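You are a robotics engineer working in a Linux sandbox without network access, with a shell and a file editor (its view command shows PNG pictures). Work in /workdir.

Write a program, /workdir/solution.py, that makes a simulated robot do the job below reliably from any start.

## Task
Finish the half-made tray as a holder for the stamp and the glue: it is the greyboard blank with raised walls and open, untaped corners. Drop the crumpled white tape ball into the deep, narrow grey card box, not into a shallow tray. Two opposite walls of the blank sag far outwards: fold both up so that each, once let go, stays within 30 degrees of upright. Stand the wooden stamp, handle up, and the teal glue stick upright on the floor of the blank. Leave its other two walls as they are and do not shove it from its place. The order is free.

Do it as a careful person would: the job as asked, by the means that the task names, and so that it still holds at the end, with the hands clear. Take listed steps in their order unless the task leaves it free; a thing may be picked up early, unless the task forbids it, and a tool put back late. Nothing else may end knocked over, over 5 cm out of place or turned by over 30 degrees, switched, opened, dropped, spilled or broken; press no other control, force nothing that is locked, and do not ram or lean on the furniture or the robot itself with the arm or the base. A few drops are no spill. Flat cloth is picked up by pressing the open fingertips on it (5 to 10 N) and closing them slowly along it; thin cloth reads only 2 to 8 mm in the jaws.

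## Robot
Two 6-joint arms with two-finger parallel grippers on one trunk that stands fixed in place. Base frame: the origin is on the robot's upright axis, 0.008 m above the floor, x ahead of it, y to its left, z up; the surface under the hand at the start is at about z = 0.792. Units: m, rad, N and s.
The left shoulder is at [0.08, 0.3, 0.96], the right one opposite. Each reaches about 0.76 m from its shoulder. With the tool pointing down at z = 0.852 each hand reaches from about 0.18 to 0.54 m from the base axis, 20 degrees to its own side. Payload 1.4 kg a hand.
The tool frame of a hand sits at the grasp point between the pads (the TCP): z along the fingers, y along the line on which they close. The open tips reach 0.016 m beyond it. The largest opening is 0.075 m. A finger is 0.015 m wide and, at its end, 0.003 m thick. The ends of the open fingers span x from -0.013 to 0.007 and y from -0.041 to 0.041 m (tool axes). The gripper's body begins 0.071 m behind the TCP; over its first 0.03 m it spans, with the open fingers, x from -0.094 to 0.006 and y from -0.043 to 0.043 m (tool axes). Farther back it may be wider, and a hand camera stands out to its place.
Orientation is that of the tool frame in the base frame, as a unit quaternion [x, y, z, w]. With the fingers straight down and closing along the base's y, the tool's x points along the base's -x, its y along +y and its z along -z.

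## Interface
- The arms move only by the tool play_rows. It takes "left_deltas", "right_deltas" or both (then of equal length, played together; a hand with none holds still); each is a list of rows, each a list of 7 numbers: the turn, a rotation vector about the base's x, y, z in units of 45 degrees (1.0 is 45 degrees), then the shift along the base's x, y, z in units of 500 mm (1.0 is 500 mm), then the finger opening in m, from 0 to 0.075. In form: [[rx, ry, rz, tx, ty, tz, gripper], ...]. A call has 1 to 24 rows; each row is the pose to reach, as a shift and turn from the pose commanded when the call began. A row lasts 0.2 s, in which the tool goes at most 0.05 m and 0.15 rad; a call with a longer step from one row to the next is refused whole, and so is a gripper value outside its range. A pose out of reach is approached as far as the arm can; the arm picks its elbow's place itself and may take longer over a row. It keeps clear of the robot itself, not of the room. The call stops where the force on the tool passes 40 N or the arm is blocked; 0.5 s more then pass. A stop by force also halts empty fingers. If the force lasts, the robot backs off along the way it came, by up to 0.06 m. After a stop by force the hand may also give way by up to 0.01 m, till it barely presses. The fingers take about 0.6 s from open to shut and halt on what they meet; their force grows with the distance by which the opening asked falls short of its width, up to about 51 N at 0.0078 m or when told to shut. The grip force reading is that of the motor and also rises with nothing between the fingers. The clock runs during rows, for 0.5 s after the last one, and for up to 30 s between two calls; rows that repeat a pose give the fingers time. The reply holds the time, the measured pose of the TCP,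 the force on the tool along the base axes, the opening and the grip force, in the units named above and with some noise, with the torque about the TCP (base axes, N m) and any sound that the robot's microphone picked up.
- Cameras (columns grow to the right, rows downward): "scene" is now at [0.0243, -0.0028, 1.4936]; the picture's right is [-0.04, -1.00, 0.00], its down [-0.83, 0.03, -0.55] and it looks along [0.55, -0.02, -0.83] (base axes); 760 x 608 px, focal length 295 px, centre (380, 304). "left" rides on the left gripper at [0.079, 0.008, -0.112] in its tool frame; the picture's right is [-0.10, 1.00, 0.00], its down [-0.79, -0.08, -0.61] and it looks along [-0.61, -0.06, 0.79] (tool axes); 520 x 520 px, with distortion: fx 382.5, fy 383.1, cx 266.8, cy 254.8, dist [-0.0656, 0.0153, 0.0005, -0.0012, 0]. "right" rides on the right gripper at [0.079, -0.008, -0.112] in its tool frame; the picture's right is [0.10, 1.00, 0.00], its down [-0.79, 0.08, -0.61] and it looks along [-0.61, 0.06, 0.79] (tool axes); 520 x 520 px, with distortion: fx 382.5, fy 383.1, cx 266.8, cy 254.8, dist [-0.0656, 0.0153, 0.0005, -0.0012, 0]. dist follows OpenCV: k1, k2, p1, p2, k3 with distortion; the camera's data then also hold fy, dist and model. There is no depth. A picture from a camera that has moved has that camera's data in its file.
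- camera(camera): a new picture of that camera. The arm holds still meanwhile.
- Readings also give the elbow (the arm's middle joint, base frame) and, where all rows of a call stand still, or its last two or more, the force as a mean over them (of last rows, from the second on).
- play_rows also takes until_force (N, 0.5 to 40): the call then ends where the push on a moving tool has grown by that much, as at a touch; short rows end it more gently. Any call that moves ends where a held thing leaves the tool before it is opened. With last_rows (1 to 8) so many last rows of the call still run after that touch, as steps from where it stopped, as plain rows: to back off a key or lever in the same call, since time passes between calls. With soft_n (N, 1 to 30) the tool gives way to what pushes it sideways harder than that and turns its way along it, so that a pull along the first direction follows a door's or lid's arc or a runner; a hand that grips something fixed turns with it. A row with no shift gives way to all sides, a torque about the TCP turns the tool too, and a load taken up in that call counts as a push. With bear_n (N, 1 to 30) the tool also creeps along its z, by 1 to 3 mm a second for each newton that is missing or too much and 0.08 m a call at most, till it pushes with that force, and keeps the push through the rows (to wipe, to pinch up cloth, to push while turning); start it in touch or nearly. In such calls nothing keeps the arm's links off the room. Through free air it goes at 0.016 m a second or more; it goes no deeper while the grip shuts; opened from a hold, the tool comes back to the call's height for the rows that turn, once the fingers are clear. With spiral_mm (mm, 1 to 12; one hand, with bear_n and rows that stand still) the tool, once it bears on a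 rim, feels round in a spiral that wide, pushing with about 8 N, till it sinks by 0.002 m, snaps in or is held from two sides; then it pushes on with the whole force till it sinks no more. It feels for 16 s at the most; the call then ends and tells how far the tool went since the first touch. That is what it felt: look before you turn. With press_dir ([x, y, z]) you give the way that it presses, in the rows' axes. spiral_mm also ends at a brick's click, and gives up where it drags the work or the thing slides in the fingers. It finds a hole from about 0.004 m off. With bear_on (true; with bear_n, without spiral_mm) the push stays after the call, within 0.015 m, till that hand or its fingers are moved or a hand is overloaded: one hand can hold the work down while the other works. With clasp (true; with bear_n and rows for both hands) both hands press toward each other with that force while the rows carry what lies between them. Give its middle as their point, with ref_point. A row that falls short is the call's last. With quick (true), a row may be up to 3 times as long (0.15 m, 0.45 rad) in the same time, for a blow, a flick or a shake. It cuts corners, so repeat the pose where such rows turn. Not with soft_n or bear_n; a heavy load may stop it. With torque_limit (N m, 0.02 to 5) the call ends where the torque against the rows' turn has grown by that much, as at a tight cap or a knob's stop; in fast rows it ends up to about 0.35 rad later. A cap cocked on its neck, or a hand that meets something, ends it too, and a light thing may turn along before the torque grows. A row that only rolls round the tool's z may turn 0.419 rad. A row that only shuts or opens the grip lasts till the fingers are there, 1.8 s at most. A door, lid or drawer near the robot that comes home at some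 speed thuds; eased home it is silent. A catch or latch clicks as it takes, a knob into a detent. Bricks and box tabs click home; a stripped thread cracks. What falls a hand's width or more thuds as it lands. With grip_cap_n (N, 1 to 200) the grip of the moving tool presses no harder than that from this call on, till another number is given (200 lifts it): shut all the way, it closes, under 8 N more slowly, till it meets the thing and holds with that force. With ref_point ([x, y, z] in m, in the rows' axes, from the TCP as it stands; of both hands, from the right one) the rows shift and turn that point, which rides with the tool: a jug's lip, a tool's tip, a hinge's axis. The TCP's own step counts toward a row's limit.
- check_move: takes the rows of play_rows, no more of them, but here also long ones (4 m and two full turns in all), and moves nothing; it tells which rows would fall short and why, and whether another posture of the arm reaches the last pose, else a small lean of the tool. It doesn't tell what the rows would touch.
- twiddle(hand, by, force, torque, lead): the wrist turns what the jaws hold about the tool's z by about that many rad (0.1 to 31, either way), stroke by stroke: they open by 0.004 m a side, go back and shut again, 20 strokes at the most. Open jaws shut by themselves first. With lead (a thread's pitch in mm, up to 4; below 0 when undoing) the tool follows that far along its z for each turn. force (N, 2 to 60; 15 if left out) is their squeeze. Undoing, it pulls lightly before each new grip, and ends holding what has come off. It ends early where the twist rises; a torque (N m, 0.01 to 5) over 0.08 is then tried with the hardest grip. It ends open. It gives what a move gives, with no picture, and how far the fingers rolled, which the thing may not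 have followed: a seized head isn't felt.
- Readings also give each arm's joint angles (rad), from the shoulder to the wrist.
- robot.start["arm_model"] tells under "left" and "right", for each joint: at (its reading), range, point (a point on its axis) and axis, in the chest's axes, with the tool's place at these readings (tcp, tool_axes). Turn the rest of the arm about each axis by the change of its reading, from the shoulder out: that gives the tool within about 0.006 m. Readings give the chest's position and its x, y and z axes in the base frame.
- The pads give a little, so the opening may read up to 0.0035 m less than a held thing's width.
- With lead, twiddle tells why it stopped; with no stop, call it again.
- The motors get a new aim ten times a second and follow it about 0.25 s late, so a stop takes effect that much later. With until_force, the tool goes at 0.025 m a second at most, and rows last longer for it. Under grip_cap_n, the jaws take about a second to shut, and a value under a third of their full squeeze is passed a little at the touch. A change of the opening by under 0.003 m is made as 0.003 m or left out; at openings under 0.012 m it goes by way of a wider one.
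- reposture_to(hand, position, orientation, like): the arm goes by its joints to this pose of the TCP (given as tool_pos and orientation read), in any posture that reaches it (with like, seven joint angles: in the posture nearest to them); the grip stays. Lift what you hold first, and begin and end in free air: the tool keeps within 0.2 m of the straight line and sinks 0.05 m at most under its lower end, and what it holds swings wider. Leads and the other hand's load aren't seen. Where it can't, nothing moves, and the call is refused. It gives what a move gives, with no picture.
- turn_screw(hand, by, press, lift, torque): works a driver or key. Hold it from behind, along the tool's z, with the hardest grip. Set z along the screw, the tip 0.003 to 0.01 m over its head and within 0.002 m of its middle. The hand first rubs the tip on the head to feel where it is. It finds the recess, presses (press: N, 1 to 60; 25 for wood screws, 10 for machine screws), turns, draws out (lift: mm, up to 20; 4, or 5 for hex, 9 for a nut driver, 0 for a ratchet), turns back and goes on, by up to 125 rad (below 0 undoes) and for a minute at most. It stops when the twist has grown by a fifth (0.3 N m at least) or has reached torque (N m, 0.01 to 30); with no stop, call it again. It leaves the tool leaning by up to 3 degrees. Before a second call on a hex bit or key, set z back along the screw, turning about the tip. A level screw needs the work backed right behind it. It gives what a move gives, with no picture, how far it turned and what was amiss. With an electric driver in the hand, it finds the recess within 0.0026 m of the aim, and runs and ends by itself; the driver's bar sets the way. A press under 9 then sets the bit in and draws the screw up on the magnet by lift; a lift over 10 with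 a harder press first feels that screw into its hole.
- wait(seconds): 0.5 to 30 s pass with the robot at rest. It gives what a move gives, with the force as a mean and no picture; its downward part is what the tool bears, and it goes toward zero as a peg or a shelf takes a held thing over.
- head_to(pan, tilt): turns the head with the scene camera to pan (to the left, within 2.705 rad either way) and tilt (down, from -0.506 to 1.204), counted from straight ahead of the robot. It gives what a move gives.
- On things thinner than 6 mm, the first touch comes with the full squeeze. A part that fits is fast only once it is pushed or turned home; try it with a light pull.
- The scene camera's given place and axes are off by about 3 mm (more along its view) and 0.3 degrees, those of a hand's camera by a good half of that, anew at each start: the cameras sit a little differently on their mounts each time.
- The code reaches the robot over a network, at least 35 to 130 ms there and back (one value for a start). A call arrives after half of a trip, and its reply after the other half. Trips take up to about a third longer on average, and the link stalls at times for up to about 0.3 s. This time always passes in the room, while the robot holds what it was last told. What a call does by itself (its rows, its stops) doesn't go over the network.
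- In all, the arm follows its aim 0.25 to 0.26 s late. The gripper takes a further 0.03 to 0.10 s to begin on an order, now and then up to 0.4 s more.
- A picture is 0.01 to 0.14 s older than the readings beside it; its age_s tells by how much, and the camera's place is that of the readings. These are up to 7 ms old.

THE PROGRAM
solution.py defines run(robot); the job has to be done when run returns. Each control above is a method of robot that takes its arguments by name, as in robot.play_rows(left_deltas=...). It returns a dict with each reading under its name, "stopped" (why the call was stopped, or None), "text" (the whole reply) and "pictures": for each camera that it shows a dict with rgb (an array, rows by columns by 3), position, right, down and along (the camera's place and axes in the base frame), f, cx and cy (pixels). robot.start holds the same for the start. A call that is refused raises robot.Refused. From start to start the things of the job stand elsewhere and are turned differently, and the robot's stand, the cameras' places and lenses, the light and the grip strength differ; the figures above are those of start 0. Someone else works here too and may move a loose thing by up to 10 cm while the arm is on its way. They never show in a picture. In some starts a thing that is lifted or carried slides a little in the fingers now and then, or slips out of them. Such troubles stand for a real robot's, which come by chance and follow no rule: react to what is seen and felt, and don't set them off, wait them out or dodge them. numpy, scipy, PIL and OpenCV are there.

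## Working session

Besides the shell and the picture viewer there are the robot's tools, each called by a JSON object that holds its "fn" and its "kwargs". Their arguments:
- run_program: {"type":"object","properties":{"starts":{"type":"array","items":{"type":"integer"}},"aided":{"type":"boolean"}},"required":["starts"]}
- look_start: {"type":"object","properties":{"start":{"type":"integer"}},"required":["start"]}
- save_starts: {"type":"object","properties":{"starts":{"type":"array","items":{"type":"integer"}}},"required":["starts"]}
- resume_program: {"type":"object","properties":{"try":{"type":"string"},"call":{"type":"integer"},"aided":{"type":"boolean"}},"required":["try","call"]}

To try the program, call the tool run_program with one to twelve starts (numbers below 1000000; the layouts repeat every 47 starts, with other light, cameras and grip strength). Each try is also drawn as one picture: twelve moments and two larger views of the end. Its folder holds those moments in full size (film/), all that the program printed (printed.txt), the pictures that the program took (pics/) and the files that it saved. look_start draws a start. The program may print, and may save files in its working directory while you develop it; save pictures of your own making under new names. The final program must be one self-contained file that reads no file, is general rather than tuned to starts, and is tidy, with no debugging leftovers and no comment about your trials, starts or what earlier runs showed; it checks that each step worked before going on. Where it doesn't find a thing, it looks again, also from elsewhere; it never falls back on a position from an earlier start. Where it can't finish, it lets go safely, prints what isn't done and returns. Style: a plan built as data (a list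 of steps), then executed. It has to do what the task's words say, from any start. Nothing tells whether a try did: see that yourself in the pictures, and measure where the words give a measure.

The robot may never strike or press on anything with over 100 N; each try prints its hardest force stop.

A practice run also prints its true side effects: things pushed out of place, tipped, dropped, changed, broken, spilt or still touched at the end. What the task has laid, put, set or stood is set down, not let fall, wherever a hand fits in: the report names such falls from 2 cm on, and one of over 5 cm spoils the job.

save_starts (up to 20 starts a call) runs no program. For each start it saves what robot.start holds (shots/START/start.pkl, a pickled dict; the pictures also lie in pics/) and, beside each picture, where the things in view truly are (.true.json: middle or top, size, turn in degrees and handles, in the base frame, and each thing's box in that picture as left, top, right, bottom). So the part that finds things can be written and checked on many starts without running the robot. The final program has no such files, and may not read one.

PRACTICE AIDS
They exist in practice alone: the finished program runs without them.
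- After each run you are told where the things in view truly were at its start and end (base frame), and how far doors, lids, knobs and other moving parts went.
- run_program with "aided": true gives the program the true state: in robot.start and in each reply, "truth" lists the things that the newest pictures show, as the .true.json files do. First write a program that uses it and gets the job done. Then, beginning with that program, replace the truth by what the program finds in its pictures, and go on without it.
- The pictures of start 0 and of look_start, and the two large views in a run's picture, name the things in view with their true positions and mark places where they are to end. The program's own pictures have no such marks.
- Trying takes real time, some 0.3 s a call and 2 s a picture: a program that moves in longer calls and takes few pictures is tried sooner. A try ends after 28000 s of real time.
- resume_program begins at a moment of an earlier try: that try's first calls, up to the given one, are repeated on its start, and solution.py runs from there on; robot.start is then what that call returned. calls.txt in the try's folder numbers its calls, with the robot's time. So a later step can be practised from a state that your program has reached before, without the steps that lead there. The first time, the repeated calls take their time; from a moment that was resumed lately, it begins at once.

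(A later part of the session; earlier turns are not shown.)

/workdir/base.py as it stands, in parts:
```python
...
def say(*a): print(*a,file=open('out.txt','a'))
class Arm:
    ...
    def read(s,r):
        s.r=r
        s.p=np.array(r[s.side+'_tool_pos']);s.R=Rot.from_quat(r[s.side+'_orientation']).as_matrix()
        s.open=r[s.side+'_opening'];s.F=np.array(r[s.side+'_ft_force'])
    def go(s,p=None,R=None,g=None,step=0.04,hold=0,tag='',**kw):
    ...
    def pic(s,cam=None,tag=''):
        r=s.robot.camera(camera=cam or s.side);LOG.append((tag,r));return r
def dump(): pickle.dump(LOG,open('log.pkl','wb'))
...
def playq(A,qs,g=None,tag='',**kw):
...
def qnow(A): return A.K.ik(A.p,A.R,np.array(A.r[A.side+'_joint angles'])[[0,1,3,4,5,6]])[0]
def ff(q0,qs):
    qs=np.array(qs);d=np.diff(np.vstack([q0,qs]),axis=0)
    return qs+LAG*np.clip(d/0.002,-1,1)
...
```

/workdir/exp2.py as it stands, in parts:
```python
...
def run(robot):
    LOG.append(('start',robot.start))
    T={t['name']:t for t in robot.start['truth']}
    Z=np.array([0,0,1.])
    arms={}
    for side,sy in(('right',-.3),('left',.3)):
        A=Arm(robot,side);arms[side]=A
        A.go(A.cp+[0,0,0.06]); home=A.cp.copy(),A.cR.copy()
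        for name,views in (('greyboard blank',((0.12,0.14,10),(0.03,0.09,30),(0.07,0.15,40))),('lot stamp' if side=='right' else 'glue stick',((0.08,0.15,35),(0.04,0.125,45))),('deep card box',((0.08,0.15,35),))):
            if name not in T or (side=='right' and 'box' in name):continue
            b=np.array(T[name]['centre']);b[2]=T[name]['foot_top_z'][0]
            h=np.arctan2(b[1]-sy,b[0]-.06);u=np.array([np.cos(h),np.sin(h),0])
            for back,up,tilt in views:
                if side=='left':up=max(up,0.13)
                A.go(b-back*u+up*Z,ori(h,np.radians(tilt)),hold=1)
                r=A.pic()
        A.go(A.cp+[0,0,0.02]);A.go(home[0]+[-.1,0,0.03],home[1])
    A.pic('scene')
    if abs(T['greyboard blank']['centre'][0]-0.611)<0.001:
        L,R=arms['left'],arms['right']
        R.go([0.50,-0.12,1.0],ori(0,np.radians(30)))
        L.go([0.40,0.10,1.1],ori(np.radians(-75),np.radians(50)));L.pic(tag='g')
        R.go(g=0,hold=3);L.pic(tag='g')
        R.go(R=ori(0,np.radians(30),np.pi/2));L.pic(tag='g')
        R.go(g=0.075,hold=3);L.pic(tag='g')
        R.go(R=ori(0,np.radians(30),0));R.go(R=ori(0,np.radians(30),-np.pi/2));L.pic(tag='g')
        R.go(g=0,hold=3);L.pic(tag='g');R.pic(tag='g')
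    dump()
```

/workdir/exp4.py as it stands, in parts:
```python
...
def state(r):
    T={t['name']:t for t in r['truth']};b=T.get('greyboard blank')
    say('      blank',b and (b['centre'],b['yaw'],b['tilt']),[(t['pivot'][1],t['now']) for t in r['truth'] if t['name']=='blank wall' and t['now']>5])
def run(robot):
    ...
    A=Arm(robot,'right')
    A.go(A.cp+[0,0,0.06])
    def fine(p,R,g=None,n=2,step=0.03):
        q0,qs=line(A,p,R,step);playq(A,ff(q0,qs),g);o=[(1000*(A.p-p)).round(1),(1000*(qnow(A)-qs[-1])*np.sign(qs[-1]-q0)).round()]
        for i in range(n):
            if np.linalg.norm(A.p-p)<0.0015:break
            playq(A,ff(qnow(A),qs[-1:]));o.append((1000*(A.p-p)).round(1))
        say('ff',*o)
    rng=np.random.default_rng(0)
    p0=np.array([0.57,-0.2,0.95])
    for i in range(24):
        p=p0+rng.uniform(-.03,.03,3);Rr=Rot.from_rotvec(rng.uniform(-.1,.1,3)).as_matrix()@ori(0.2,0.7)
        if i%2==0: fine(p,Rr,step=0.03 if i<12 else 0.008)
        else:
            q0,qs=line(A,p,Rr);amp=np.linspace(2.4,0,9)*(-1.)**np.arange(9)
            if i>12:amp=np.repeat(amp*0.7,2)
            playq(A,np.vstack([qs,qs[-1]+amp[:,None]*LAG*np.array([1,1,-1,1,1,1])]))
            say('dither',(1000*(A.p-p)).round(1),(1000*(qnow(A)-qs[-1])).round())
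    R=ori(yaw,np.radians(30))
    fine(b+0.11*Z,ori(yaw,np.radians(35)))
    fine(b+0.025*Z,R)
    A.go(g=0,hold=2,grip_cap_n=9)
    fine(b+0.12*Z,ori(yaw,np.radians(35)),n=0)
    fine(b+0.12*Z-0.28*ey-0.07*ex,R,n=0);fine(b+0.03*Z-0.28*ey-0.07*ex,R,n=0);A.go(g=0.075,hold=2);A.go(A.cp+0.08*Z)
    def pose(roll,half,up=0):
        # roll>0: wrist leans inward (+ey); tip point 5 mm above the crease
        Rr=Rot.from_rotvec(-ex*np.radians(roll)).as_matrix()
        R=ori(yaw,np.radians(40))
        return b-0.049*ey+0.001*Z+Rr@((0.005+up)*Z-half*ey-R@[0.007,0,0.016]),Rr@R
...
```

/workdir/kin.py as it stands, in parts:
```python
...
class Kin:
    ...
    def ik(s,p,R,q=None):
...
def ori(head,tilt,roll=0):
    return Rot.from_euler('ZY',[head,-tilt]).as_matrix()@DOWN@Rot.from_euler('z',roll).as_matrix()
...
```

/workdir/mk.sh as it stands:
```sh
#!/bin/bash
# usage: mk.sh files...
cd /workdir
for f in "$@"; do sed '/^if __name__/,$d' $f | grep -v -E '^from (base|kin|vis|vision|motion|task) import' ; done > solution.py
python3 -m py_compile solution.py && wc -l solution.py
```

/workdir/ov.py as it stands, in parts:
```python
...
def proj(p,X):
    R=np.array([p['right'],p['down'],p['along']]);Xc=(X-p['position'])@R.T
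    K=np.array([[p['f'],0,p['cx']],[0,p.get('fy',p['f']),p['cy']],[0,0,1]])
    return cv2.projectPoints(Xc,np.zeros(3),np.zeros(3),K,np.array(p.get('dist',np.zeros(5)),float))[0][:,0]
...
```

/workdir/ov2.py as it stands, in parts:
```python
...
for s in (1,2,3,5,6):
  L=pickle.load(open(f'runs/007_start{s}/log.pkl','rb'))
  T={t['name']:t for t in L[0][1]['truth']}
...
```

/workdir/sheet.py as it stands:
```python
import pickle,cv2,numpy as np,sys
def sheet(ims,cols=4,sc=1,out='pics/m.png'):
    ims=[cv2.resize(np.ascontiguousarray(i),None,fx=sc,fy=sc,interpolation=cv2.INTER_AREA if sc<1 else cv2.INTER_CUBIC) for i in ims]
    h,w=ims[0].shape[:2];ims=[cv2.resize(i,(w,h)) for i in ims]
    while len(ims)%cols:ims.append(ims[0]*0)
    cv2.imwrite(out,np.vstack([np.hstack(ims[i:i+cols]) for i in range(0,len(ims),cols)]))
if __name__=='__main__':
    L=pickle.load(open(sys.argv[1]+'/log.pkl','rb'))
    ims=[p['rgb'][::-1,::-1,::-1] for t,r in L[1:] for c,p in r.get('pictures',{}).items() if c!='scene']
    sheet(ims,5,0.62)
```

```bash
cd /workdir; d=$(ls -d runs/* | tail -1); cat $d/out.txt; python3 sheet.py $d
```

```text
 right t 1.0 cmd [ 0.3971 -0.3029  0.9445] err mm [-0.5 -0.9 -5.1] deg [-0.1  0.9 -0.1] F [-5.5  0.9 -2.6] open 0.075 0.1 None
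ff [-0.8  0.8  2.2] [  2.  -2.   7. -11.  -0.   1.] [-0.9 -1.1 -1.6] [-0.2  0.7  0.3]
dither [ 0.2 -0.1 -2.3] [-0.  7. -4.  3.  0. -2.]
ff [ 0.8 -1.1 -0.1] [ 1.  7. 13.  9.  3. -1.]
dither [-0.6  0.2 -1.6] [ 0.  2.  1.  0. -1. -2.]
ff [-0.  -1.2 -1.3] [3. 3. 2. 3. 3. 1.] [ 0.1 -0.2 -2.1] [-0.2 -0.5 -1.3]
dither [ 0.1  0.4 -1.6] [ 1.  4. -1.  0.  0.  3.]
ff [ 1.8 -0.3  1.5] [-1. -6. 13.  5.  3.  4.] [ 0.1  0.8 -2. ] [ 1.  -1.3 -0.7]
dither [-1.8 -1.1 -0.9] [-1. -3.  5.  4.  3.  2.]
ff [-1.  -1.4 -1.4] [ -3.  -5. -13.  -8.  -4.  -4.] [-1.  -1.3 -1.5] [-1.  -1.3 -1.5]
dither [-0.8 -0.9 -2.6] [-2.  3.  3.  0. -1.  2.]
ff [ 0.  -0.4  1.3] [ 0. -4. -3.  3. -2. -1.]
dither [-1.2  0.5 -2.1] [ 2.  1.  5. -1.  0.  1.]
ff [ 0.4 -0.2 -1.2] [-0.  2. -1. -3. -2. -2.]
dither [-0.  -0.5 -1.4] [-1.  4. -4.  5. -1. -2.]
ff [-1.6 -0.3 -2.2] [ 0. -3. -1. -9. -1. -1.] [-1.2 -1.3 -2.3] [-0.6  0.1 -1.5]
dither [-1.3 -0.5 -2.1] [ 0. -4. 13. -7.  2. -0.]
ff [-1.5 -0.2 -2.3] [ 1.  1.  7.  1.  1. -2.] [-0.5 -1.  -1.8] [-0.4 -0.1 -1.1]
dither [ 0.1  0.6 -0.5] [ 2.  2. -2.  1.  3.  1.]
ff [-0.5 -0.8 -6.3] [ -3. -13.  -2.   5.  -7.  -6.] [-0.4 -0.4 -2.2] [-0.1 -0.4 -0.7]
dither [-0.4  0.8 -3.1] [ 2.  4.  3. -1.  0.  1.]
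ff [-0.8  0.8 -1.7] [ -2.  -7.  -8. -12.   1.  -1.] [-0.6 -0.4 -2.1] [-0.6  0.8 -2.3]
dither [-1.8  0.5 -1.5] [ 2.  1.  1.  7.  0. -1.]
ff [ 0.9  1.3 -0.4] [ 2.  7. 11.  6. -2.  1.] [ 0.9 -0.7 -1.7] [-1.7  0.6 -4.5]
dither [0.5 0.4 0.9] [  1.   3. -10.   7.   1.   1.]
ff [0.  3.8 0.8] [ 5. 11. 23. 13. -2.  1.] [-0.1  1.2 -0.8]
ff [-0.8  0.4 -1.7] [ 0.  3. -1. -2.  4.  5.] [ 0.1  1.4 -0.8] [-2.  -1.  -2.3]
 right t 94.8 cmd [ 0.5647 -0.0484  0.8199] err mm [-1.7  1.5 -3.3] deg [-0.4  0.4  0.2] F [-9.4 -4.3 -1. ] open 0.0449 5.4 None
ff [ 0.3  0.1 -3.7] [ 0. -7. -0. -4. -1.  4.]
ff [-0.8  0.1 -1.6] [-1. -3.  1. -2. -2. -2.]
ff [-0.3 -0.  -1.7] [-1.  5. -3. -3. -4. -2.]
 right t 101.9 cmd [ 0.5021 -0.3269  0.8146] err mm [ 3.4 -0.6  5.7] deg [-0.3 -0.5 -0.2] F [ 0.7 -0.3  1.7] open 0.075 0.0 None
 right t 102.9 cmd [ 0.5021 -0.3269  0.8946] err mm [-0.3 -0.2 -6.1] deg [-0.   0.6 -0.3] F [-5.   0.6 -1.8] open 0.075 0.0 None
ff [1.  1.1 0.1] [ 0.  2. -1.  9.  4.  2.]
ff [ 1.1 -1.8  4.2] [-2. -9. -3. -9.  4. -2.] [ 1.2 -1.1  4. ] [ 1.4 -1.2  4.4]
      blank ([0.566, -0.045, 0.792], -88.0, 0) [(-0.094, 38.8), (0.004, 38.8), (-0.047, 73.2), (-0.043, 73.2)]
0.012 0.0 [ 1.7 -0.4 -0.8]
      blank ([0.566, -0.032, 0.792], -87.0, 0) [(-0.081, 40.3), (0.017, 38.7), (-0.034, 73.2), (-0.03, 73.3)]
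[0.442  0.7871 1.5084 0.1896 1.8282 0.3189]
0 0.0004 50.9 [-9.4 -5.4  3.6] [0.0048 0.0075 0.0108]
      blank ([0.571, -0.036, 0.793], -88.0, 0) [(-0.085, 88.2), (0.013, 38.6), (-0.038, 73.3), (-0.035, 73.5)]
      blank ([0.568, -0.04, 0.792], -85.0, 0) [(-0.088, 73.1), (0.009, 38.4), (-0.044, 73.4), (-0.035, 73.5)]
ff [-0.2  0.3 -0.7] [-0. -0. -2. -3. -2. -2.]
      blank ([0.568, -0.04, 0.792], -85.0, 0) [(-0.088, 73.1), (0.009, 38.4), (-0.044, 73.4), (-0.035, 73.5)]
      blank ([0.568, -0.04, 0.792], -85.0, 0) [(-0.088, 73.1), (0.009, 38.4), (-0.044, 73.4), (-0.035, 73.5)]
      blank ([0.568, -0.04, 0.792], -85.0, 0) [(-0.088, 73.1), (0.009, 38.4), (-0.044, 73.4), (-0.035, 73.5)]
ff [-2.1 -0.5 -3. ] [-1. -2.  3. -5. -3. -3.] [-0.9  0.8 -0.4]
ff [ 6.5 -0.8 10.3] [ -3. -16.   4.  25.   4.  -1.] [2.  0.6 4.9] [2.1 0.3 4.4]
      blank ([0.58, -0.012, 0.792], -93.0, 0) [(-0.06, 70.4), (0.037, 39.2), (-0.009, 73.0), (-0.014, 73.0)]
0.0067 0.1 [-1.3 -1.3  1.2]
      blank ([0.58, -0.012, 0.792], -93.0, 0) [(-0.06, 70.4), (0.037, 39.2), (-0.009, 73.0), (-0.014, 73.0)]
[0.5272 0.8843 1.3376 0.3511 2.0699 0.2478]
15 0.0 1.6 [-5.4 -4.4  0.1] [-0.0011  0.0007  0.0007]
      blank ([0.58, -0.012, 0.792], -93.0, 0) [(-0.06, 70.4), (0.037, 39.2), (-0.009, 73.0), (-0.014, 73.0)]
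      blank ([0.582, -0.007, 0.792], -94.0, 0) [(-0.056, 70.1), (0.041, 39.7), (-0.004, 73.0), (-0.011, 73.1)]
ff [ 1.1  1.  -0.5] [  0. -10.  16.  10.  -0.   1.]
      blank ([0.582, -0.007, 0.792], -94.0, 0) [(-0.056, 70.1), (0.041, 39.7), (-0.004, 73.0), (-0.011, 73.1)]
      blank ([0.582, -0.007, 0.792], -94.0, 0) [(-0.056, 70.1), (0.041, 39.7), (-0.004, 73.0), (-0.011, 73.1)]
      blank ([0.582, -0.007, 0.792], -94.0, 0) [(-0.056, 70.1), (0.041, 39.7), (-0.004, 73.0), (-0.011, 73.1)]
ff [-0.3 -1.2 -2.1] [  2.  -6.  -7. -10.   0.  -3.] [-1.1  0.3 -2.6] [-0.8 -1.2 -3. ]
ff [ 0.1 -0.6  3.9] [ -1.  -8.  -6. -17.   0.  -2.] [ 0.2 -0.6  4.1] [ 0.3 -0.9  4.1]
      blank ([0.582, -0.007, 0.792], -94.0, 0) [(-0.056, 70.1), (0.041, 39.7), (-0.004, 73.0), (-0.011, 73.1)]
0.009 0.0 [-1.4 -2.  -0.7]
      blank ([0.582, -0.007, 0.792], -94.0, 0) [(-0.056, 70.1), (0.041, 39.7), (-0.004, 73.0), (-0.011, 73.1)]
[0.6002 1.0254 1.1272 0.5183 2.3021 0.1877]
30 0.0 39.1 [-6.5 -5.9  1. ] [ 0.0016 -0.0009  0.0035]
      blank ([0.582, -0.007, 0.792], -94.0, 0) [(-0.056, 72.9), (0.042, 39.9), (-0.003, 73.0), (-0.011, 73.1)]
      blank ([0.585, 0.003, 0.792], -96.0, 0) [(-0.045, 69.1), (0.052, 39.6), (0.008, 73.1), (-0.001, 73.2)]
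ff [ 1.6 -0.6  0.4] [-2.  1.  2. -5.  1. -6.]
      blank ([0.585, 0.003, 0.792], -96.0, 0) [(-0.045, 70.0), (0.052, 39.5), (0.008, 73.1), (-0.001, 73.2)]
      blank ([0.585, 0.003, 0.792], -96.0, 0) [(-0.045, 70.0), (0.052, 39.5), (0.008, 73.1), (-0.001, 73.2)]
      blank ([0.585, 0.003, 0.792], -96.0, 0) [(-0.045, 70.0), (0.052, 39.5), (0.008, 73.1), (-0.001, 73.2)]
      blank ([0.585, 0.003, 0.792], -96.0, 0) [(-0.045, 70.0), (0.052, 39.5), (0.008, 73.1), (-0.001, 73.2)]
      blank ([0.585, 0.003, 0.792], -96.0, 0) [(-0.045, 70.0), (0.052, 39.5), (0.008, 73.1), (-0.001, 73.2)]
```

View /workdir/pics/m.png

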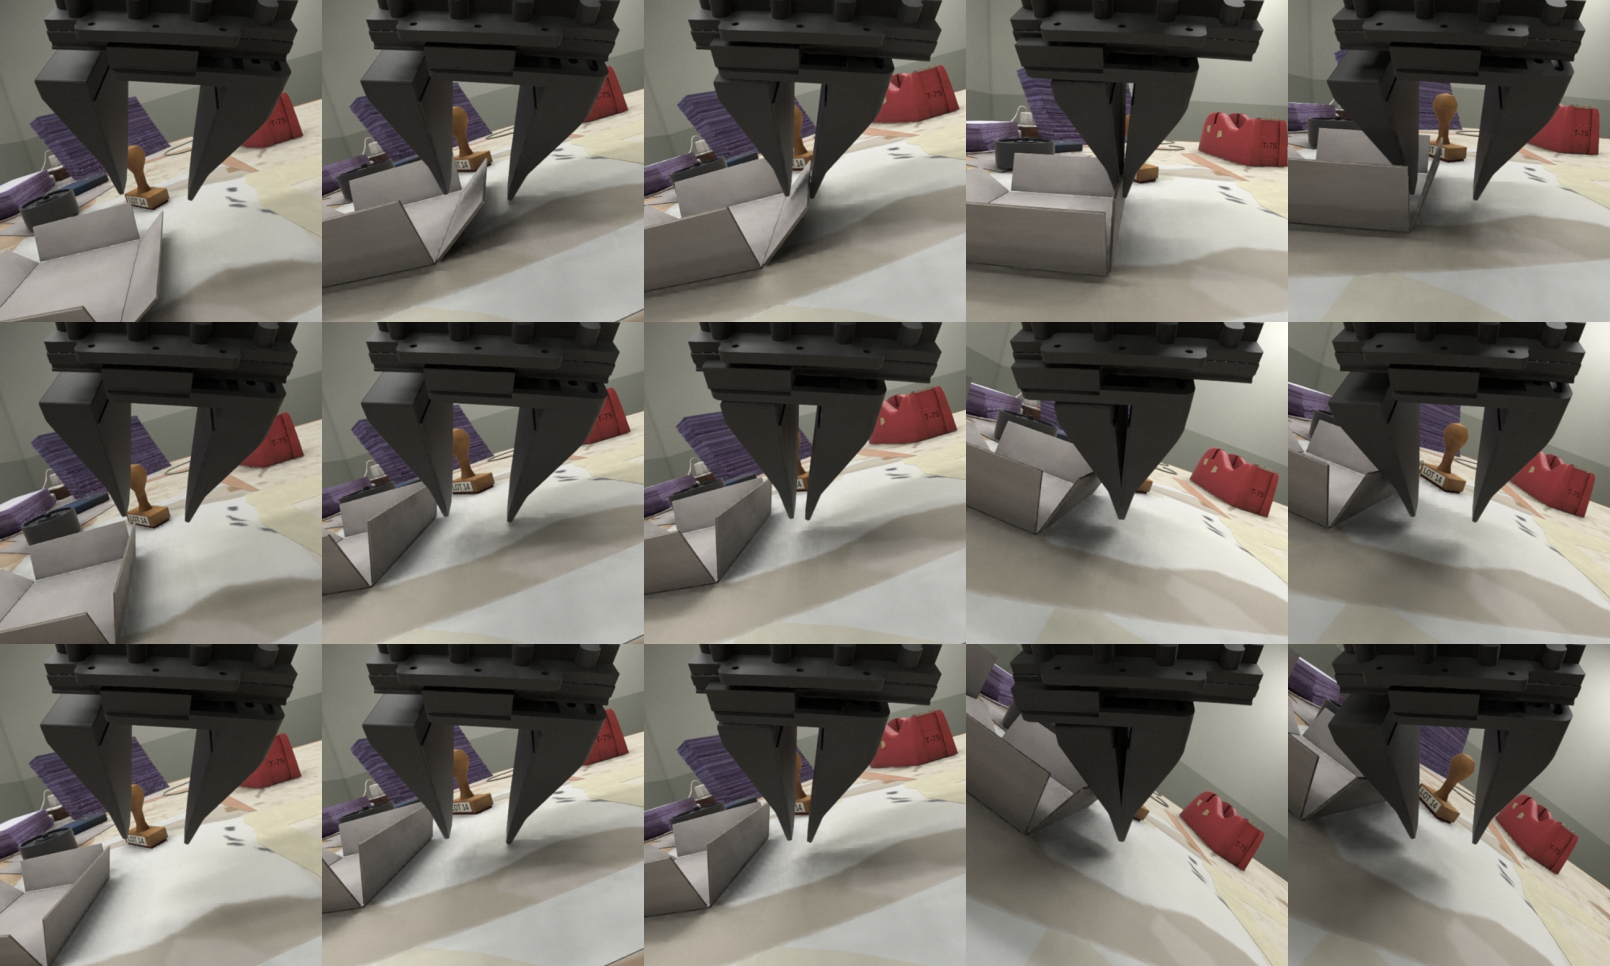

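```bash
cd /workdir; python3 - <<'E'
s=open('exp4.py').read()
a=s.index("    rng=np.random");b=s.index("    R=ori(yaw,np.radians(30))")
s=s[:a]+s[b:]
s=s[:s.index("    def pose(")].replace("say('ff',*o)","say('ff',o[-1])")+'''
    A.go(g=0.04,grip_cap_n=200)
    def pose(roll,half,up=0):
        Rr=Rot.from_rotvec(sg*ex*np.radians(roll)).as_matrix()
        R=ori(yaw,np.radians(35))
        return b+sg*0.049*ey+0.001*Z+Rr@((hh+up)*Z+sg*half*ey-R@[0.007,0,0.016]),Rr@R
    for sg,r0,top,hh in ((-1,0,0,0.004),(1,-12,8,0.008)):
        fine(*pose(r0,0.012,0.05),g=0.036)
        fine(*pose(r0,0.012),step=0.01);state(A.pic())
        for h,g in((.009,.024),(.0075,.018),(.005,.012),(.002,.006),(0,0)):
            q0=qnow(A);qs=[A.K.ik(*pose(r0,h),q0)[0]]*2
            playq(A,ff(q0,qs)[[0,0]],g);say(A.open,A.r['right_finger_force'],A.F,A.p-pose(r0,h)[0]);state(A.pic())
        q0=qnow(A);qs=[A.K.ik(*pose(r,0),q0)[0] for r in np.linspace(r0,top,7)[1:]]
        playq(A,ff(q0,qs));say(top,A.open,A.r['right_finger_force'],A.F,A.p-pose(top,0)[0]);state(A.pic())
        q0=qnow(A);qs=[A.K.ik(*pose(top,h),q0)[0] for h in np.linspace(0,.006,5)[1:]]
        playq(A,ff(q0,qs),np.linspace(0.0,0.032,5)[1:]);state(A.r)
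        fine(*pose(top,0.006,0.05),n=0);state(A.r)
    state(robot.wait(seconds=30));state(robot.wait(seconds=30))
    dump()
'''
open('exp5.py','w').write(s)
E
./mk.sh kin.py base.py exp5.py
```

```text
121 solution.py
```

{"fn": "run_program", "kwargs": {"starts": [0], "aided": true}}

```text
start 0: the program crashed; ended at 36 s after 34 calls; force stops 0; side effects: none; picture: runs/010_start0/film.png
truly, at the start (base frame, m): crumpled tape ball middle [0.567, -0.045, 0.815], turned -86.0 degrees; deep card box middle [0.6, 0.114, 0.822], turned 71.0 degrees; blank wall middle [0.568, -0.107, 0.803], turned to 39.2 degrees (shut 0.0, open 90.0); blank wall middle [0.563, 0.018, 0.803], turned to 39.2 degrees (shut 0.0, open 90.0); lot stamp middle [0.708, -0.087, 0.829], turned -135.0 degrees; greyboard blank middle [0.566, -0.045, 0.792], turned -88.0 degrees; glue stick middle [0.566, 0.239, 0.84], turned -166.0 degrees; cream card strip middle [0.493, 0.383, 0.792], turned -86.0 degrees; cream card strip middle [0.482, 0.407, 0.793], turned -86.0 degrees; cream card strip middle [0.551, 0.435, 0.792], turned -86.0 degrees; white card strip middle [0.507, 0.48, 0.793], turned -86.0 degrees; white card strip middle [0.388, 0.511, 0.792], turned -86.0 degrees; blank wall middle [0.511, -0.047, 0.809], turned to 73.1 degrees (shut 0.0, open 90.0); tape roll middle [0.655, -0.453, 0.864], turned to -0.0 degrees (shut 0.0, open 360.0); grey card tray middle [0.42, 0.588, 0.81], turned -178.0 degrees; tape dispenser middle [0.657, -0.484, 0.839], turned -86.0 degrees
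truly, at the end (base frame, m): crumpled tape ball middle [0.503, -0.328, 0.814], turned -86.0 degrees; deep card box middle [0.6, 0.114, 0.822], turned 71.0 degrees; blank wall middle [0.575, -0.093, 0.81], turned to 77.2 degrees (shut 0.0, open 90.0); blank wall middle [0.573, 0.023, 0.803], turned to 38.4 degrees (shut 0.0, open 90.0); lot stamp middle [0.708, -0.087, 0.829], turned -135.0 degrees; greyboard blank middle [0.574, -0.04, 0.792], turned -89.0 degrees; glue stick middle [0.566, 0.239, 0.84], turned -166.0 degrees; blank wall middle [0.519, -0.041, 0.809], turned to 73.4 degrees (shut 0.0, open 90.0); blank wall middle [0.629, -0.038, 0.809], turned to 73.6 degrees (shut 0.0, open 90.0); cream card strip middle [0.493, 0.383, 0.792], turned -86.0 degrees; cream card strip middle [0.482, 0.407, 0.793], turned -86.0 degrees; cream card strip middle [0.551, 0.435, 0.792], turned -86.0 degrees; black tape spool middle [0.73, 0.057, 0.812], turned -66.0 degrees; white card strip middle [0.507, 0.48, 0.793], turned -86.0 degrees; white card strip middle [0.388, 0.511, 0.792], turned -86.0 degrees; blank wall middle [0.725, 0.11, 0.792], turned to 0.0 degrees (shut 0.0, open 90.0)
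truly, parts that move: blank wall turns from 0 (shut) to 90 (open) degrees: 39.2 at the start, 39 to 39.2 on the way, 39 at the end; blank wall turns from 0 (shut) to 90 (open) degrees: 39.2 at the start, 39 to 39.2 on the way, 39 at the end; blank wall turns from 0 (shut) to 90 (open) degrees: 73.1 at the start, 73.1 to 73.2 on the way, 73.2 at the end; tape roll turns from 0 (shut) to 360 (open) degrees: -0 at the start, -0 to -0 on the way, -0 at the end; blank wall turns from 0 (shut) to 90 (open) degrees: 73.1 at the start, 73.1 to 73.2 on the way, 73.2 at the end; blank wall turns from 0 (shut) to 90 (open) degrees: 0 at the start, 0 to 0 on the way, 0 at the end; blank wall turns from 0 (shut) to 90 (open) degrees: 39.5 at the start, 39.5 to 39.5 on the way, 39.5 at the end; blank wall turns from 0 (shut) to 90 (open) degrees: 38.6 at the start, 38.6 to 38.6 on the way, 38.6 at the end
Traceback (most recent call last):
  File "solution.py", line 110, in run
    fine(*pose(r0,0.012,0.05),g=0.036)
    ~~~~^^^^^^^^^^^^^^^^^^^^^^^^^^^^^^
  File "solution.py", line 92, in fine
    q0,qs=line(A,p,R,step);playq(A,ff(q0,qs),g);o=[(1000*(A.p-p)).round(1),(1000*(qnow(A)-qs[-1])*np.sign(qs[-1]-q0)).round()]
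          ~~~~^^^^^^^^^^^^
  File "solution.py", line 77, in line
    assert e<1e-3,(p,e)
           ^^^^^^
AssertionError: (array([0.5599, 0.0312, 0.864 ]), np.float64(0.019045371895452353))
```

```bash
cd /workdir; d=$(ls -d runs/* | tail -1); tail -n +9 $d/out.txt; python3 -c "
from sheet import *
L=pickle.load(open('$d/log.pkl','rb'))
sheet([p['rgb'][::-1,::-1,::-1][200:460,130:390] for t,r in L[1:] for c,p in r.get('pictures',{}).items() if c!='scene'],7,1)"
```

```text
 right t 19.3 cmd [ 0.5021 -0.3261  0.8945] err mm [-2.2 -1.3 -2.3] deg [-0.   0.4  0.1] F [-0.2 -0.4 -3.6] open 0.075 0.2 None
 right t 20.2 cmd [ 0.5021 -0.3261  0.8945] err mm [-2.7 -1.7 -2.6] deg [ 0.   0.5 -0. ] F [-0.4  0.  -2.1] open 0.0399 0.1 None
ff [1.2 1.2 0.3]
ff [ 0.4 -0.3  0.2]
      blank ([0.566, -0.045, 0.792], -88.0, 0) [(-0.094, 39.0), (0.004, 39.0), (-0.047, 73.2), (-0.043, 73.2)]
0.0239 0.0 [-3.4 -2.4 -0.1] [ 0.0001 -0.0006  0.0017]
      blank ([0.566, -0.041, 0.792], -88.0, 0) [(-0.09, 39.5), (0.008, 38.6), (-0.043, 73.2), (-0.039, 73.2)]
0.0181 0.8 [-4.6 -3.8  1.7] [ 0.0007 -0.001   0.0025]
      blank ([0.566, -0.039, 0.792], -88.0, 0) [(-0.088, 41.9), (0.01, 38.4), (-0.041, 73.3), (-0.037, 73.3)]
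0.0099 2.6 [-2.1 -1.9  2.7] [0.0035 0.0021 0.009 ]
      blank ([0.569, -0.036, 0.792], -88.0, 0) [(-0.085, 59.8), (0.013, 38.4), (-0.038, 73.3), (-0.035, 73.4)]
!! [] stopped in row 2 (right hand): the held thing left the tool; the commanded pose is now the measured one
0.0063 0.2 [ 1.5 -0.3  0.8] [0.0065 0.0038 0.0102]
      blank ([0.572, -0.037, 0.793], -88.0, 0) [(-0.086, 74.0), (0.012, 38.4), (-0.039, 73.4), (-0.035, 73.5)]
0.0006 40.3 [-3.5 -3.3 -0.9] [0.0073 0.0026 0.0122]
      blank ([0.575, -0.043, 0.793], -89.0, 1) [(-0.092, 88.4), (0.006, 38.4), (-0.044, 73.4), (-0.042, 73.6)]
0 0.0006 40.3 [-3.  -1.1  0. ] [0.0077 0.0018 0.0123]
      blank ([0.574, -0.043, 0.793], -89.0, 1) [(-0.092, 88.4), (0.006, 38.4), (-0.044, 73.4), (-0.042, 73.6)]
      blank ([0.574, -0.04, 0.792], -89.0, 0) [(-0.089, 77.2), (0.009, 38.4), (-0.041, 73.4), (-0.039, 73.6)]
ff [ -1.  18.  14. -17.   1.  -6.]
      blank ([0.574, -0.04, 0.792], -89.0, 0) [(-0.089, 77.2), (0.009, 38.4), (-0.041, 73.4), (-0.039, 73.6)]
Traceback (most recent call last):
  File "<string>", line 3, in <module>
    L=pickle.load(open('runs/010_start0/log.pkl','rb'))
                  ~~~~^^^^^^^^^^^^^^^^^^^^^^^^^^^^^^^^
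FileNotFoundError: [Errno 2] No such file or directory: 'runs/010_start0/log.pkl'
```

View /workdir/pics/m.png

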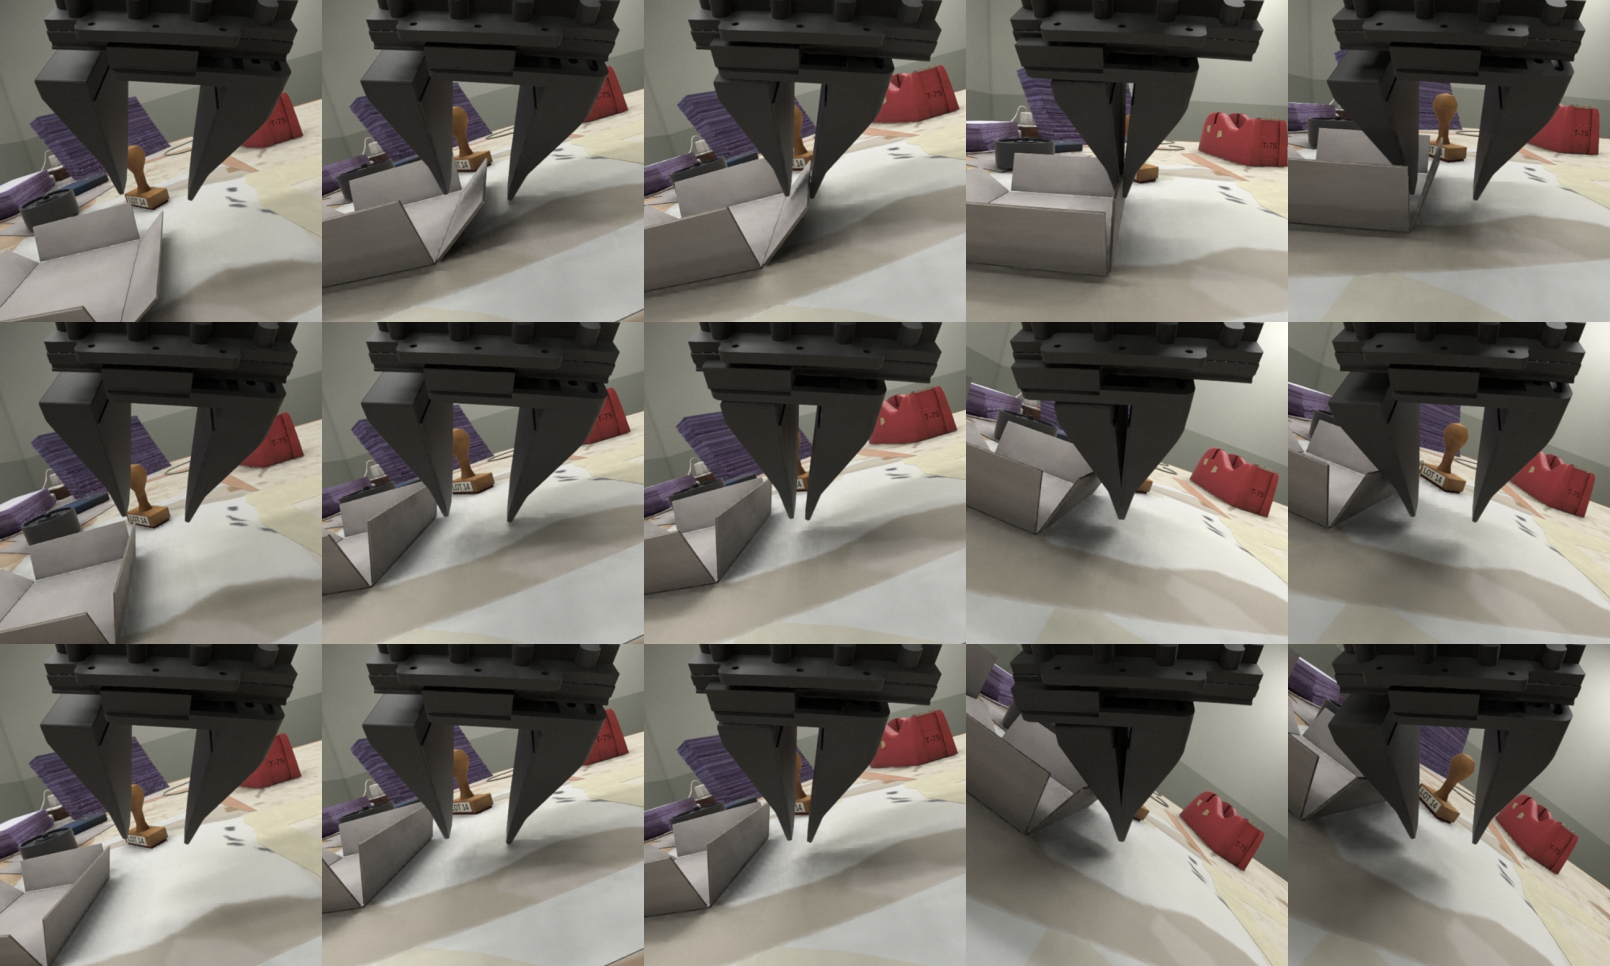

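```bash
cd /workdir; cat > ortho.py <<'E'
from ov import *
from sheet import sheet
ims=[]
for s,i,n in ((2,4,'lot stamp'),(6,4,'lot stamp'),(5,8,'glue stick'),(2,8,'glue stick')):
  L=pickle.load(open(f'runs/007_start{s}/log.pkl','rb'))
  T={t['name']:t for t in L[0][1]['truth']}
  p=[p for t,r in L[1:] for c,p in r.get('pictures',{}).items() if c!='scene' and t!='g'][i]
  c=np.array(T[n]['centre']);c[2]=T[n]['foot_top_z'][0]
  d=c-p['position'];print(d);d[2]=0;d/=np.linalg.norm(d);e=np.cross(d,[0,0,1])
  u,v=np.meshgrid(np.arange(-40,40,1/6),np.arange(115,-20,-1/6))
  X=c+u.reshape(-1,1)*e/1000+v.reshape(-1,1)*[0,0,.001]
  q=proj(p,X).reshape(*u.shape,2).astype(np.float32)
  im=cv2.remap(p['rgb'][:,:,::-1],q,None,cv2.INTER_CUBIC)
  im=(255*(im/255)**0.7).astype(np.uint8)
  for a in range(-40,40,10):
    for b in range(-10,115,10):
      cv2.circle(im,((a+40)*6,(115-b)*6),1,(255,0,0),-1)
      if a==-40:cv2.putText(im,str(b),(2,(115-b)*6),0,.4,(255,0,0))
  ims.append(im)
sheet(ims,4)
E
python3 ortho.py
```

```text
[ 0.1876  0.107  -0.1587]
[ 0.1855  0.0775 -0.1543]
[ 0.1933 -0.0758 -0.1918]
[ 0.2069  0.0122 -0.1918]
```

View /workdir/pics/m.png

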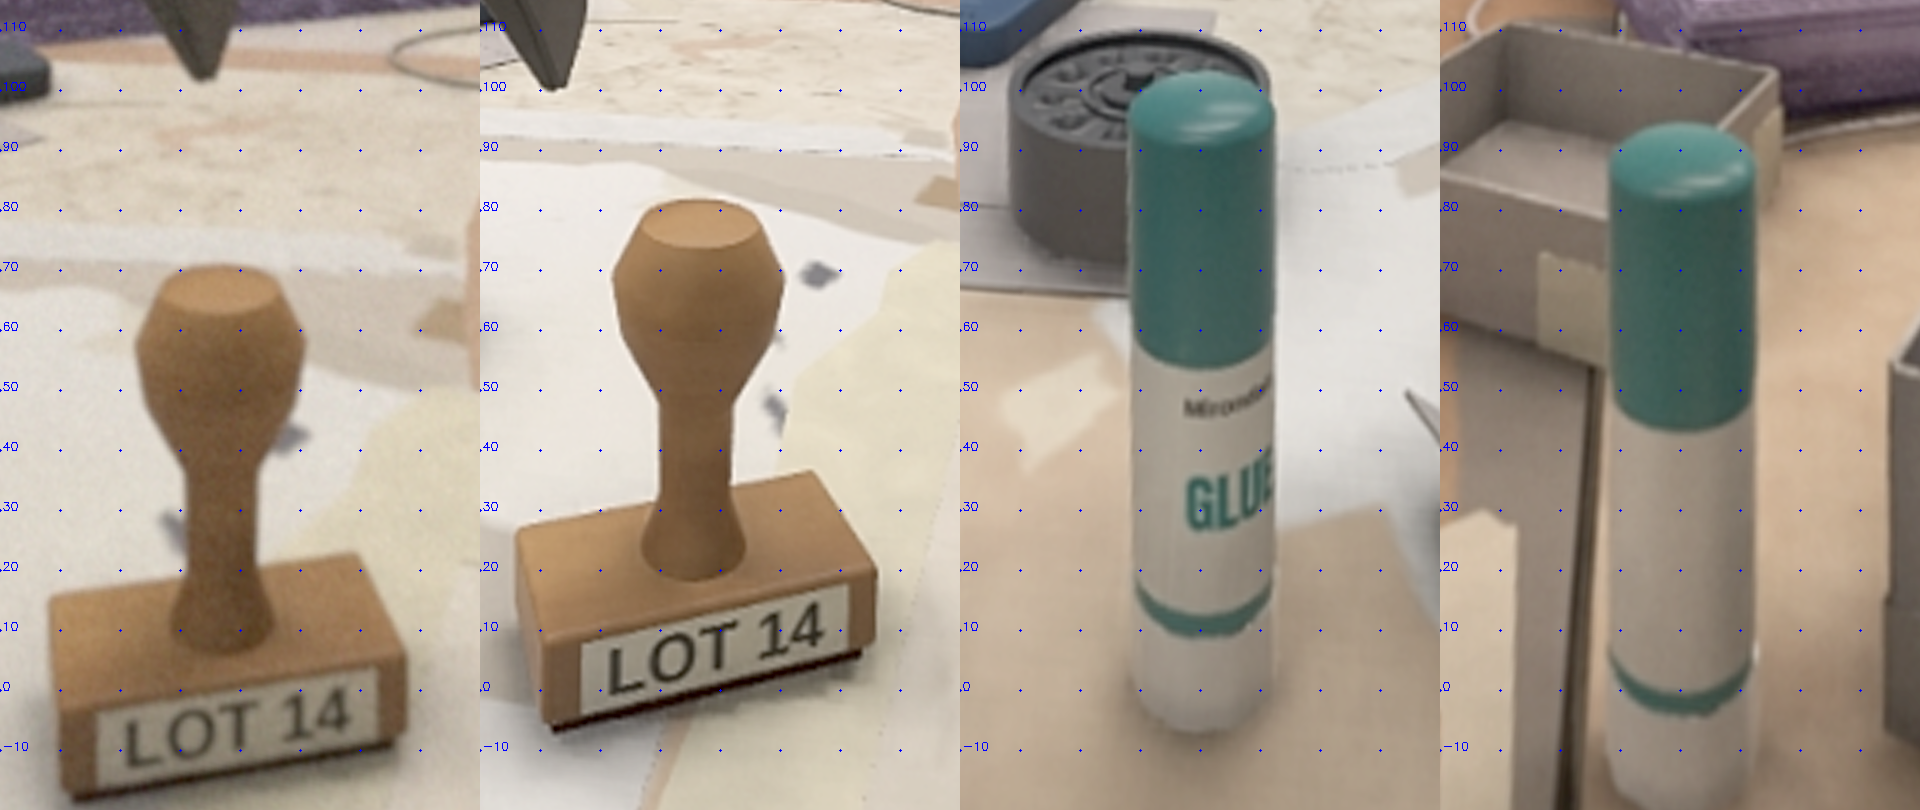

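```bash
cd /workdir; cat > gm.py <<'E'
from ov import *
from sheet import sheet
def slab(*rows):
    return np.array([[x,y,z] for (x0,x1,y0,y1,z) in rows for x in(x0,x1) for y in(y0,y1)])/1000
def hulls(o,side):
    H=[]
    for s in(1,-1):
        a,b,c,d=(-5,1,0,2.5,16),(-17,6,0,6,-6),(-70,6,0,28,-56),(-85,6,0,28,-76)
        for f in(slab(a,b),slab(b,c,d)):H.append((f+[0,o/2,0])*[1,s,1])
    H.append(slab((-94,7,-45,45,-62),(-94,7,-45,45,-101)))
    H.append(slab((-74,-14,-30,30,-101),(-74,-14,-30,30,-200)))
    H.append(slab((-135,-74,-30,30,-135),(-135,-74,-30,30,-200)))
    H.append(slab((70,102,-14,14,-103),(70,102,-14,14,-135))+[0,.008*side,0])
    return H
L=pickle.load(open(f'runs/007_start1/log.pkl','rb'))
ims=[]
for t,r in L[1:]:
    if 'right_tool_pos' in r:last=r
    if t=='g' or (len(ims)==0 and 'right' in r['pictures']):
        c,p=list(r['pictures'].items())[0]
        im=(255*(p['rgb'][:,:,::-1]/255)**.55).astype(np.uint8);im=cv2.resize(im,None,fx=2,fy=2,interpolation=cv2.INTER_CUBIC)
        R=Rot.from_quat(last['right_orientation']).as_matrix()
        for h in hulls(last['right_opening'],-1):
            if c=='right' and h[:,2].min()<-.11:continue
            q=proj(p,h@R.T+last['right_tool_pos'])*2+([6,-26] if c=='left' else 0)
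            cv2.polylines(im,[cv2.convexHull(q.astype(np.int32))],True,(0,0,255),1 if c=='left' else 2)
        im=im[::-1,::-1]
        ims.append(cv2.resize(im,(520,520)) if c=='right' else im[200:720,280:800])
sheet(ims,4,0.9)
E
python3 gm.py
```

```text
(no output)
```

View /workdir/pics/m.png

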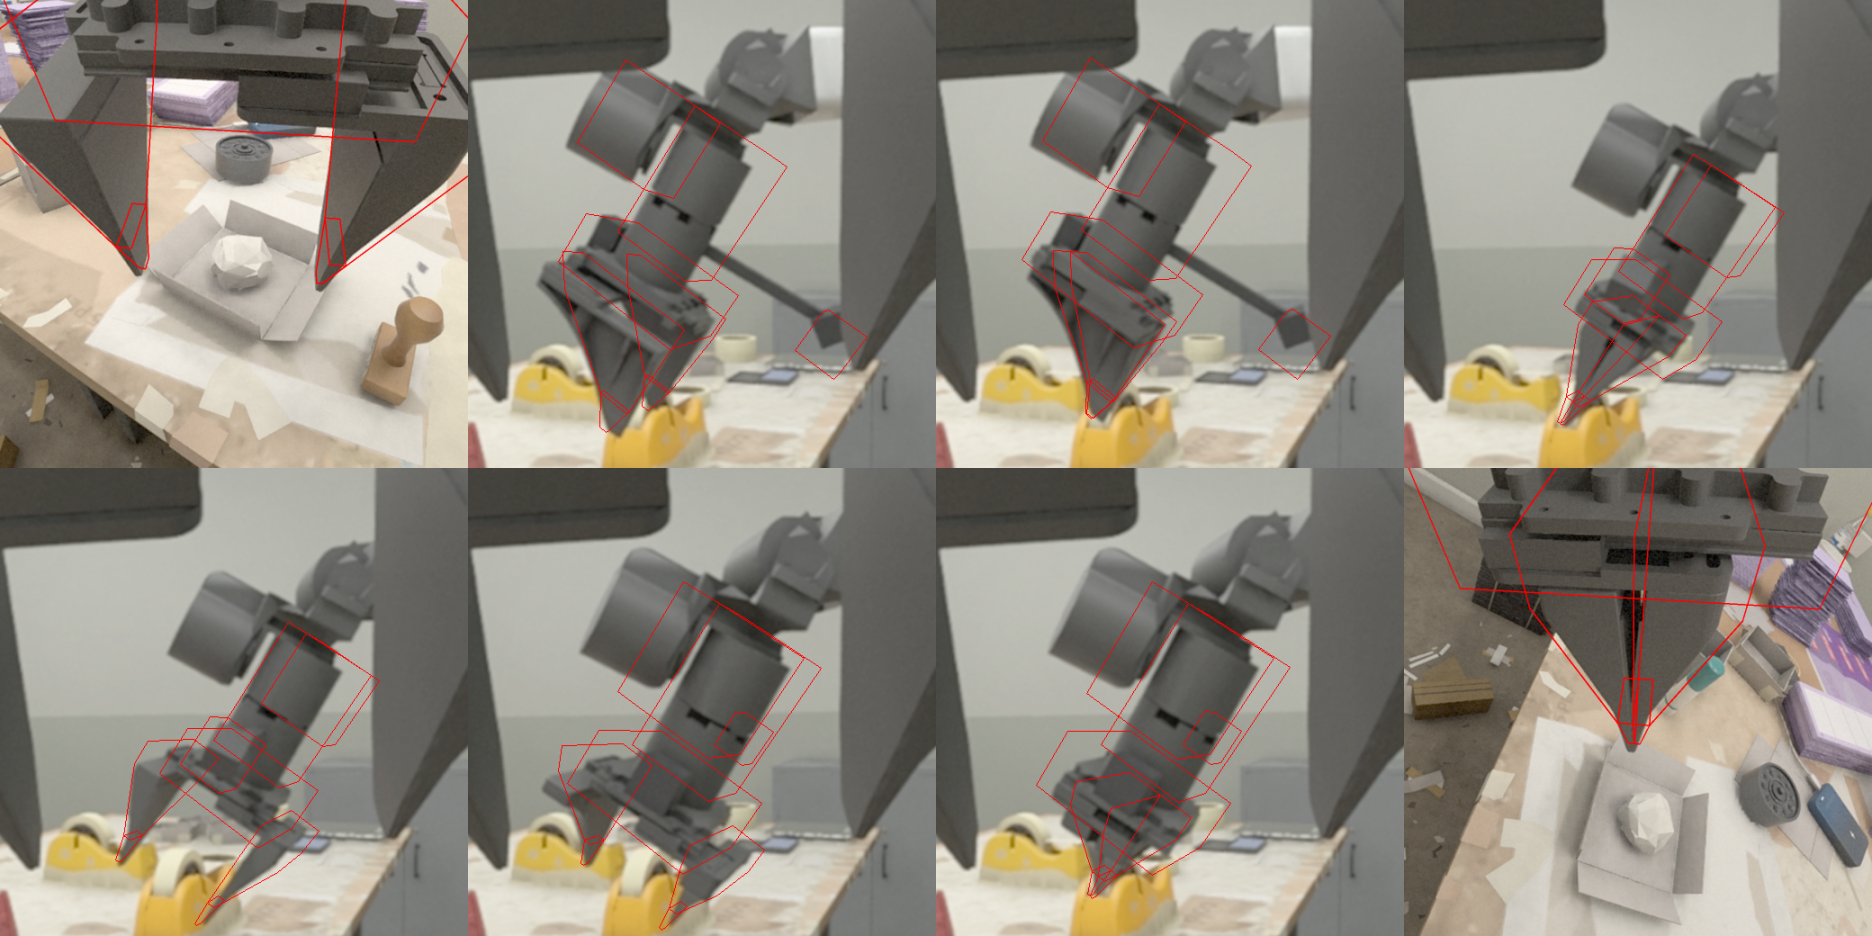

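```bash
cd /workdir; cat > col.py <<'E'
from ov import *
import json
np.set_printoptions(precision=2,suppress=True,linewidth=200)
S={}
for s in range(47):
    T={t['name']:t for t in json.load(open(f'shots/{s}/pics/000_scene.true.json'))['things']}
    p=pickle.load(open(f'shots/{s}/start.pkl','rb'))['pictures']['scene']
    if s in(14,37):continue
    im=cv2.GaussianBlur(p['rgb'].astype(np.float32),(0,0),1)
    for k,n,o in(('teal','glue stick',(0,0,.034)),('body','glue stick',(0,0,-.02)),('knob','lot stamp',(0,0,.025)),('ball','crumpled tape ball',(0,0,0.005)),('floor','greyboard blank',(0,.037,0)),('box','deep card box',(0,0,.03)),('boxside','deep card box',(-.035,0,0)),('paper','greyboard blank',(-.03,-.11,0)),('table','greyboard blank',(-.06,.14,0)),('ltable','greyboard blank',(.4,.7,0))):
        if n not in T:continue
        u,v=proj(p,np.array([T[n]['centre']])+o)[0].round().astype(int)
        if not 0<=u<760:continue
        c=im[v,u];l=np.log(c+8)
        S.setdefault(k,[]).append([c.mean(),l[0]-l[1],l[2]-l[1]])
for k,v in S.items():print(k,*np.percentile(v,[0,10,50,90,100],axis=0).T)
E
python3 col.py
```

```text
teal [ 40.32  59.32  84.13 130.61 171.9 ] [-0.6  -0.54 -0.46 -0.33 -0.14] [-0.13 -0.08 -0.03  0.01  0.03]
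body [ 44.02  87.18 121.35 153.98 170.39] [-0.05 -0.02  0.04  0.09  0.12] [-0.19 -0.17 -0.11 -0.07 -0.03]
knob [ 75.71  87.09 110.25 143.79 164.86] [0.01 0.22 0.27 0.33 0.44] [-0.52 -0.44 -0.34 -0.28 -0.  ]
ball [176.93 187.61 216.11 240.87 244.67] [-0.03 -0.    0.01  0.05  0.06] [-0.12 -0.08 -0.05 -0.02  0.02]
floor [131.87 140.38 161.04 183.14 200.73] [-0.01  0.01  0.04  0.08  0.15] [-0.11 -0.07 -0.03 -0.01  0.03]
box [43.37 47.48 63.91 78.94 86.77] [-0.02  0.01  0.04  0.08  0.17] [-0.11 -0.06 -0.03  0.01  0.05]
boxside [ 69.49  75.19  92.7  115.62 129.71] [-0.5   0.05  0.1   0.14  0.16] [-0.18 -0.13 -0.09 -0.05 -0.01]
paper [111.58 166.66 186.74 220.4  237.24] [-0.01  0.01  0.04  0.09  0.32] [-0.36 -0.14 -0.07 -0.04 -0.01]
table [114.55 136.64 174.09 198.4  212.8 ] [0.07 0.11 0.13 0.17 0.25] [-0.25 -0.23 -0.17 -0.15 -0.1 ]
ltable [ 32.1   53.7  128.76 172.   206.68] [0.04 0.08 0.11 0.17 0.23] [0.15 0.2  0.24 0.32 0.38]
```

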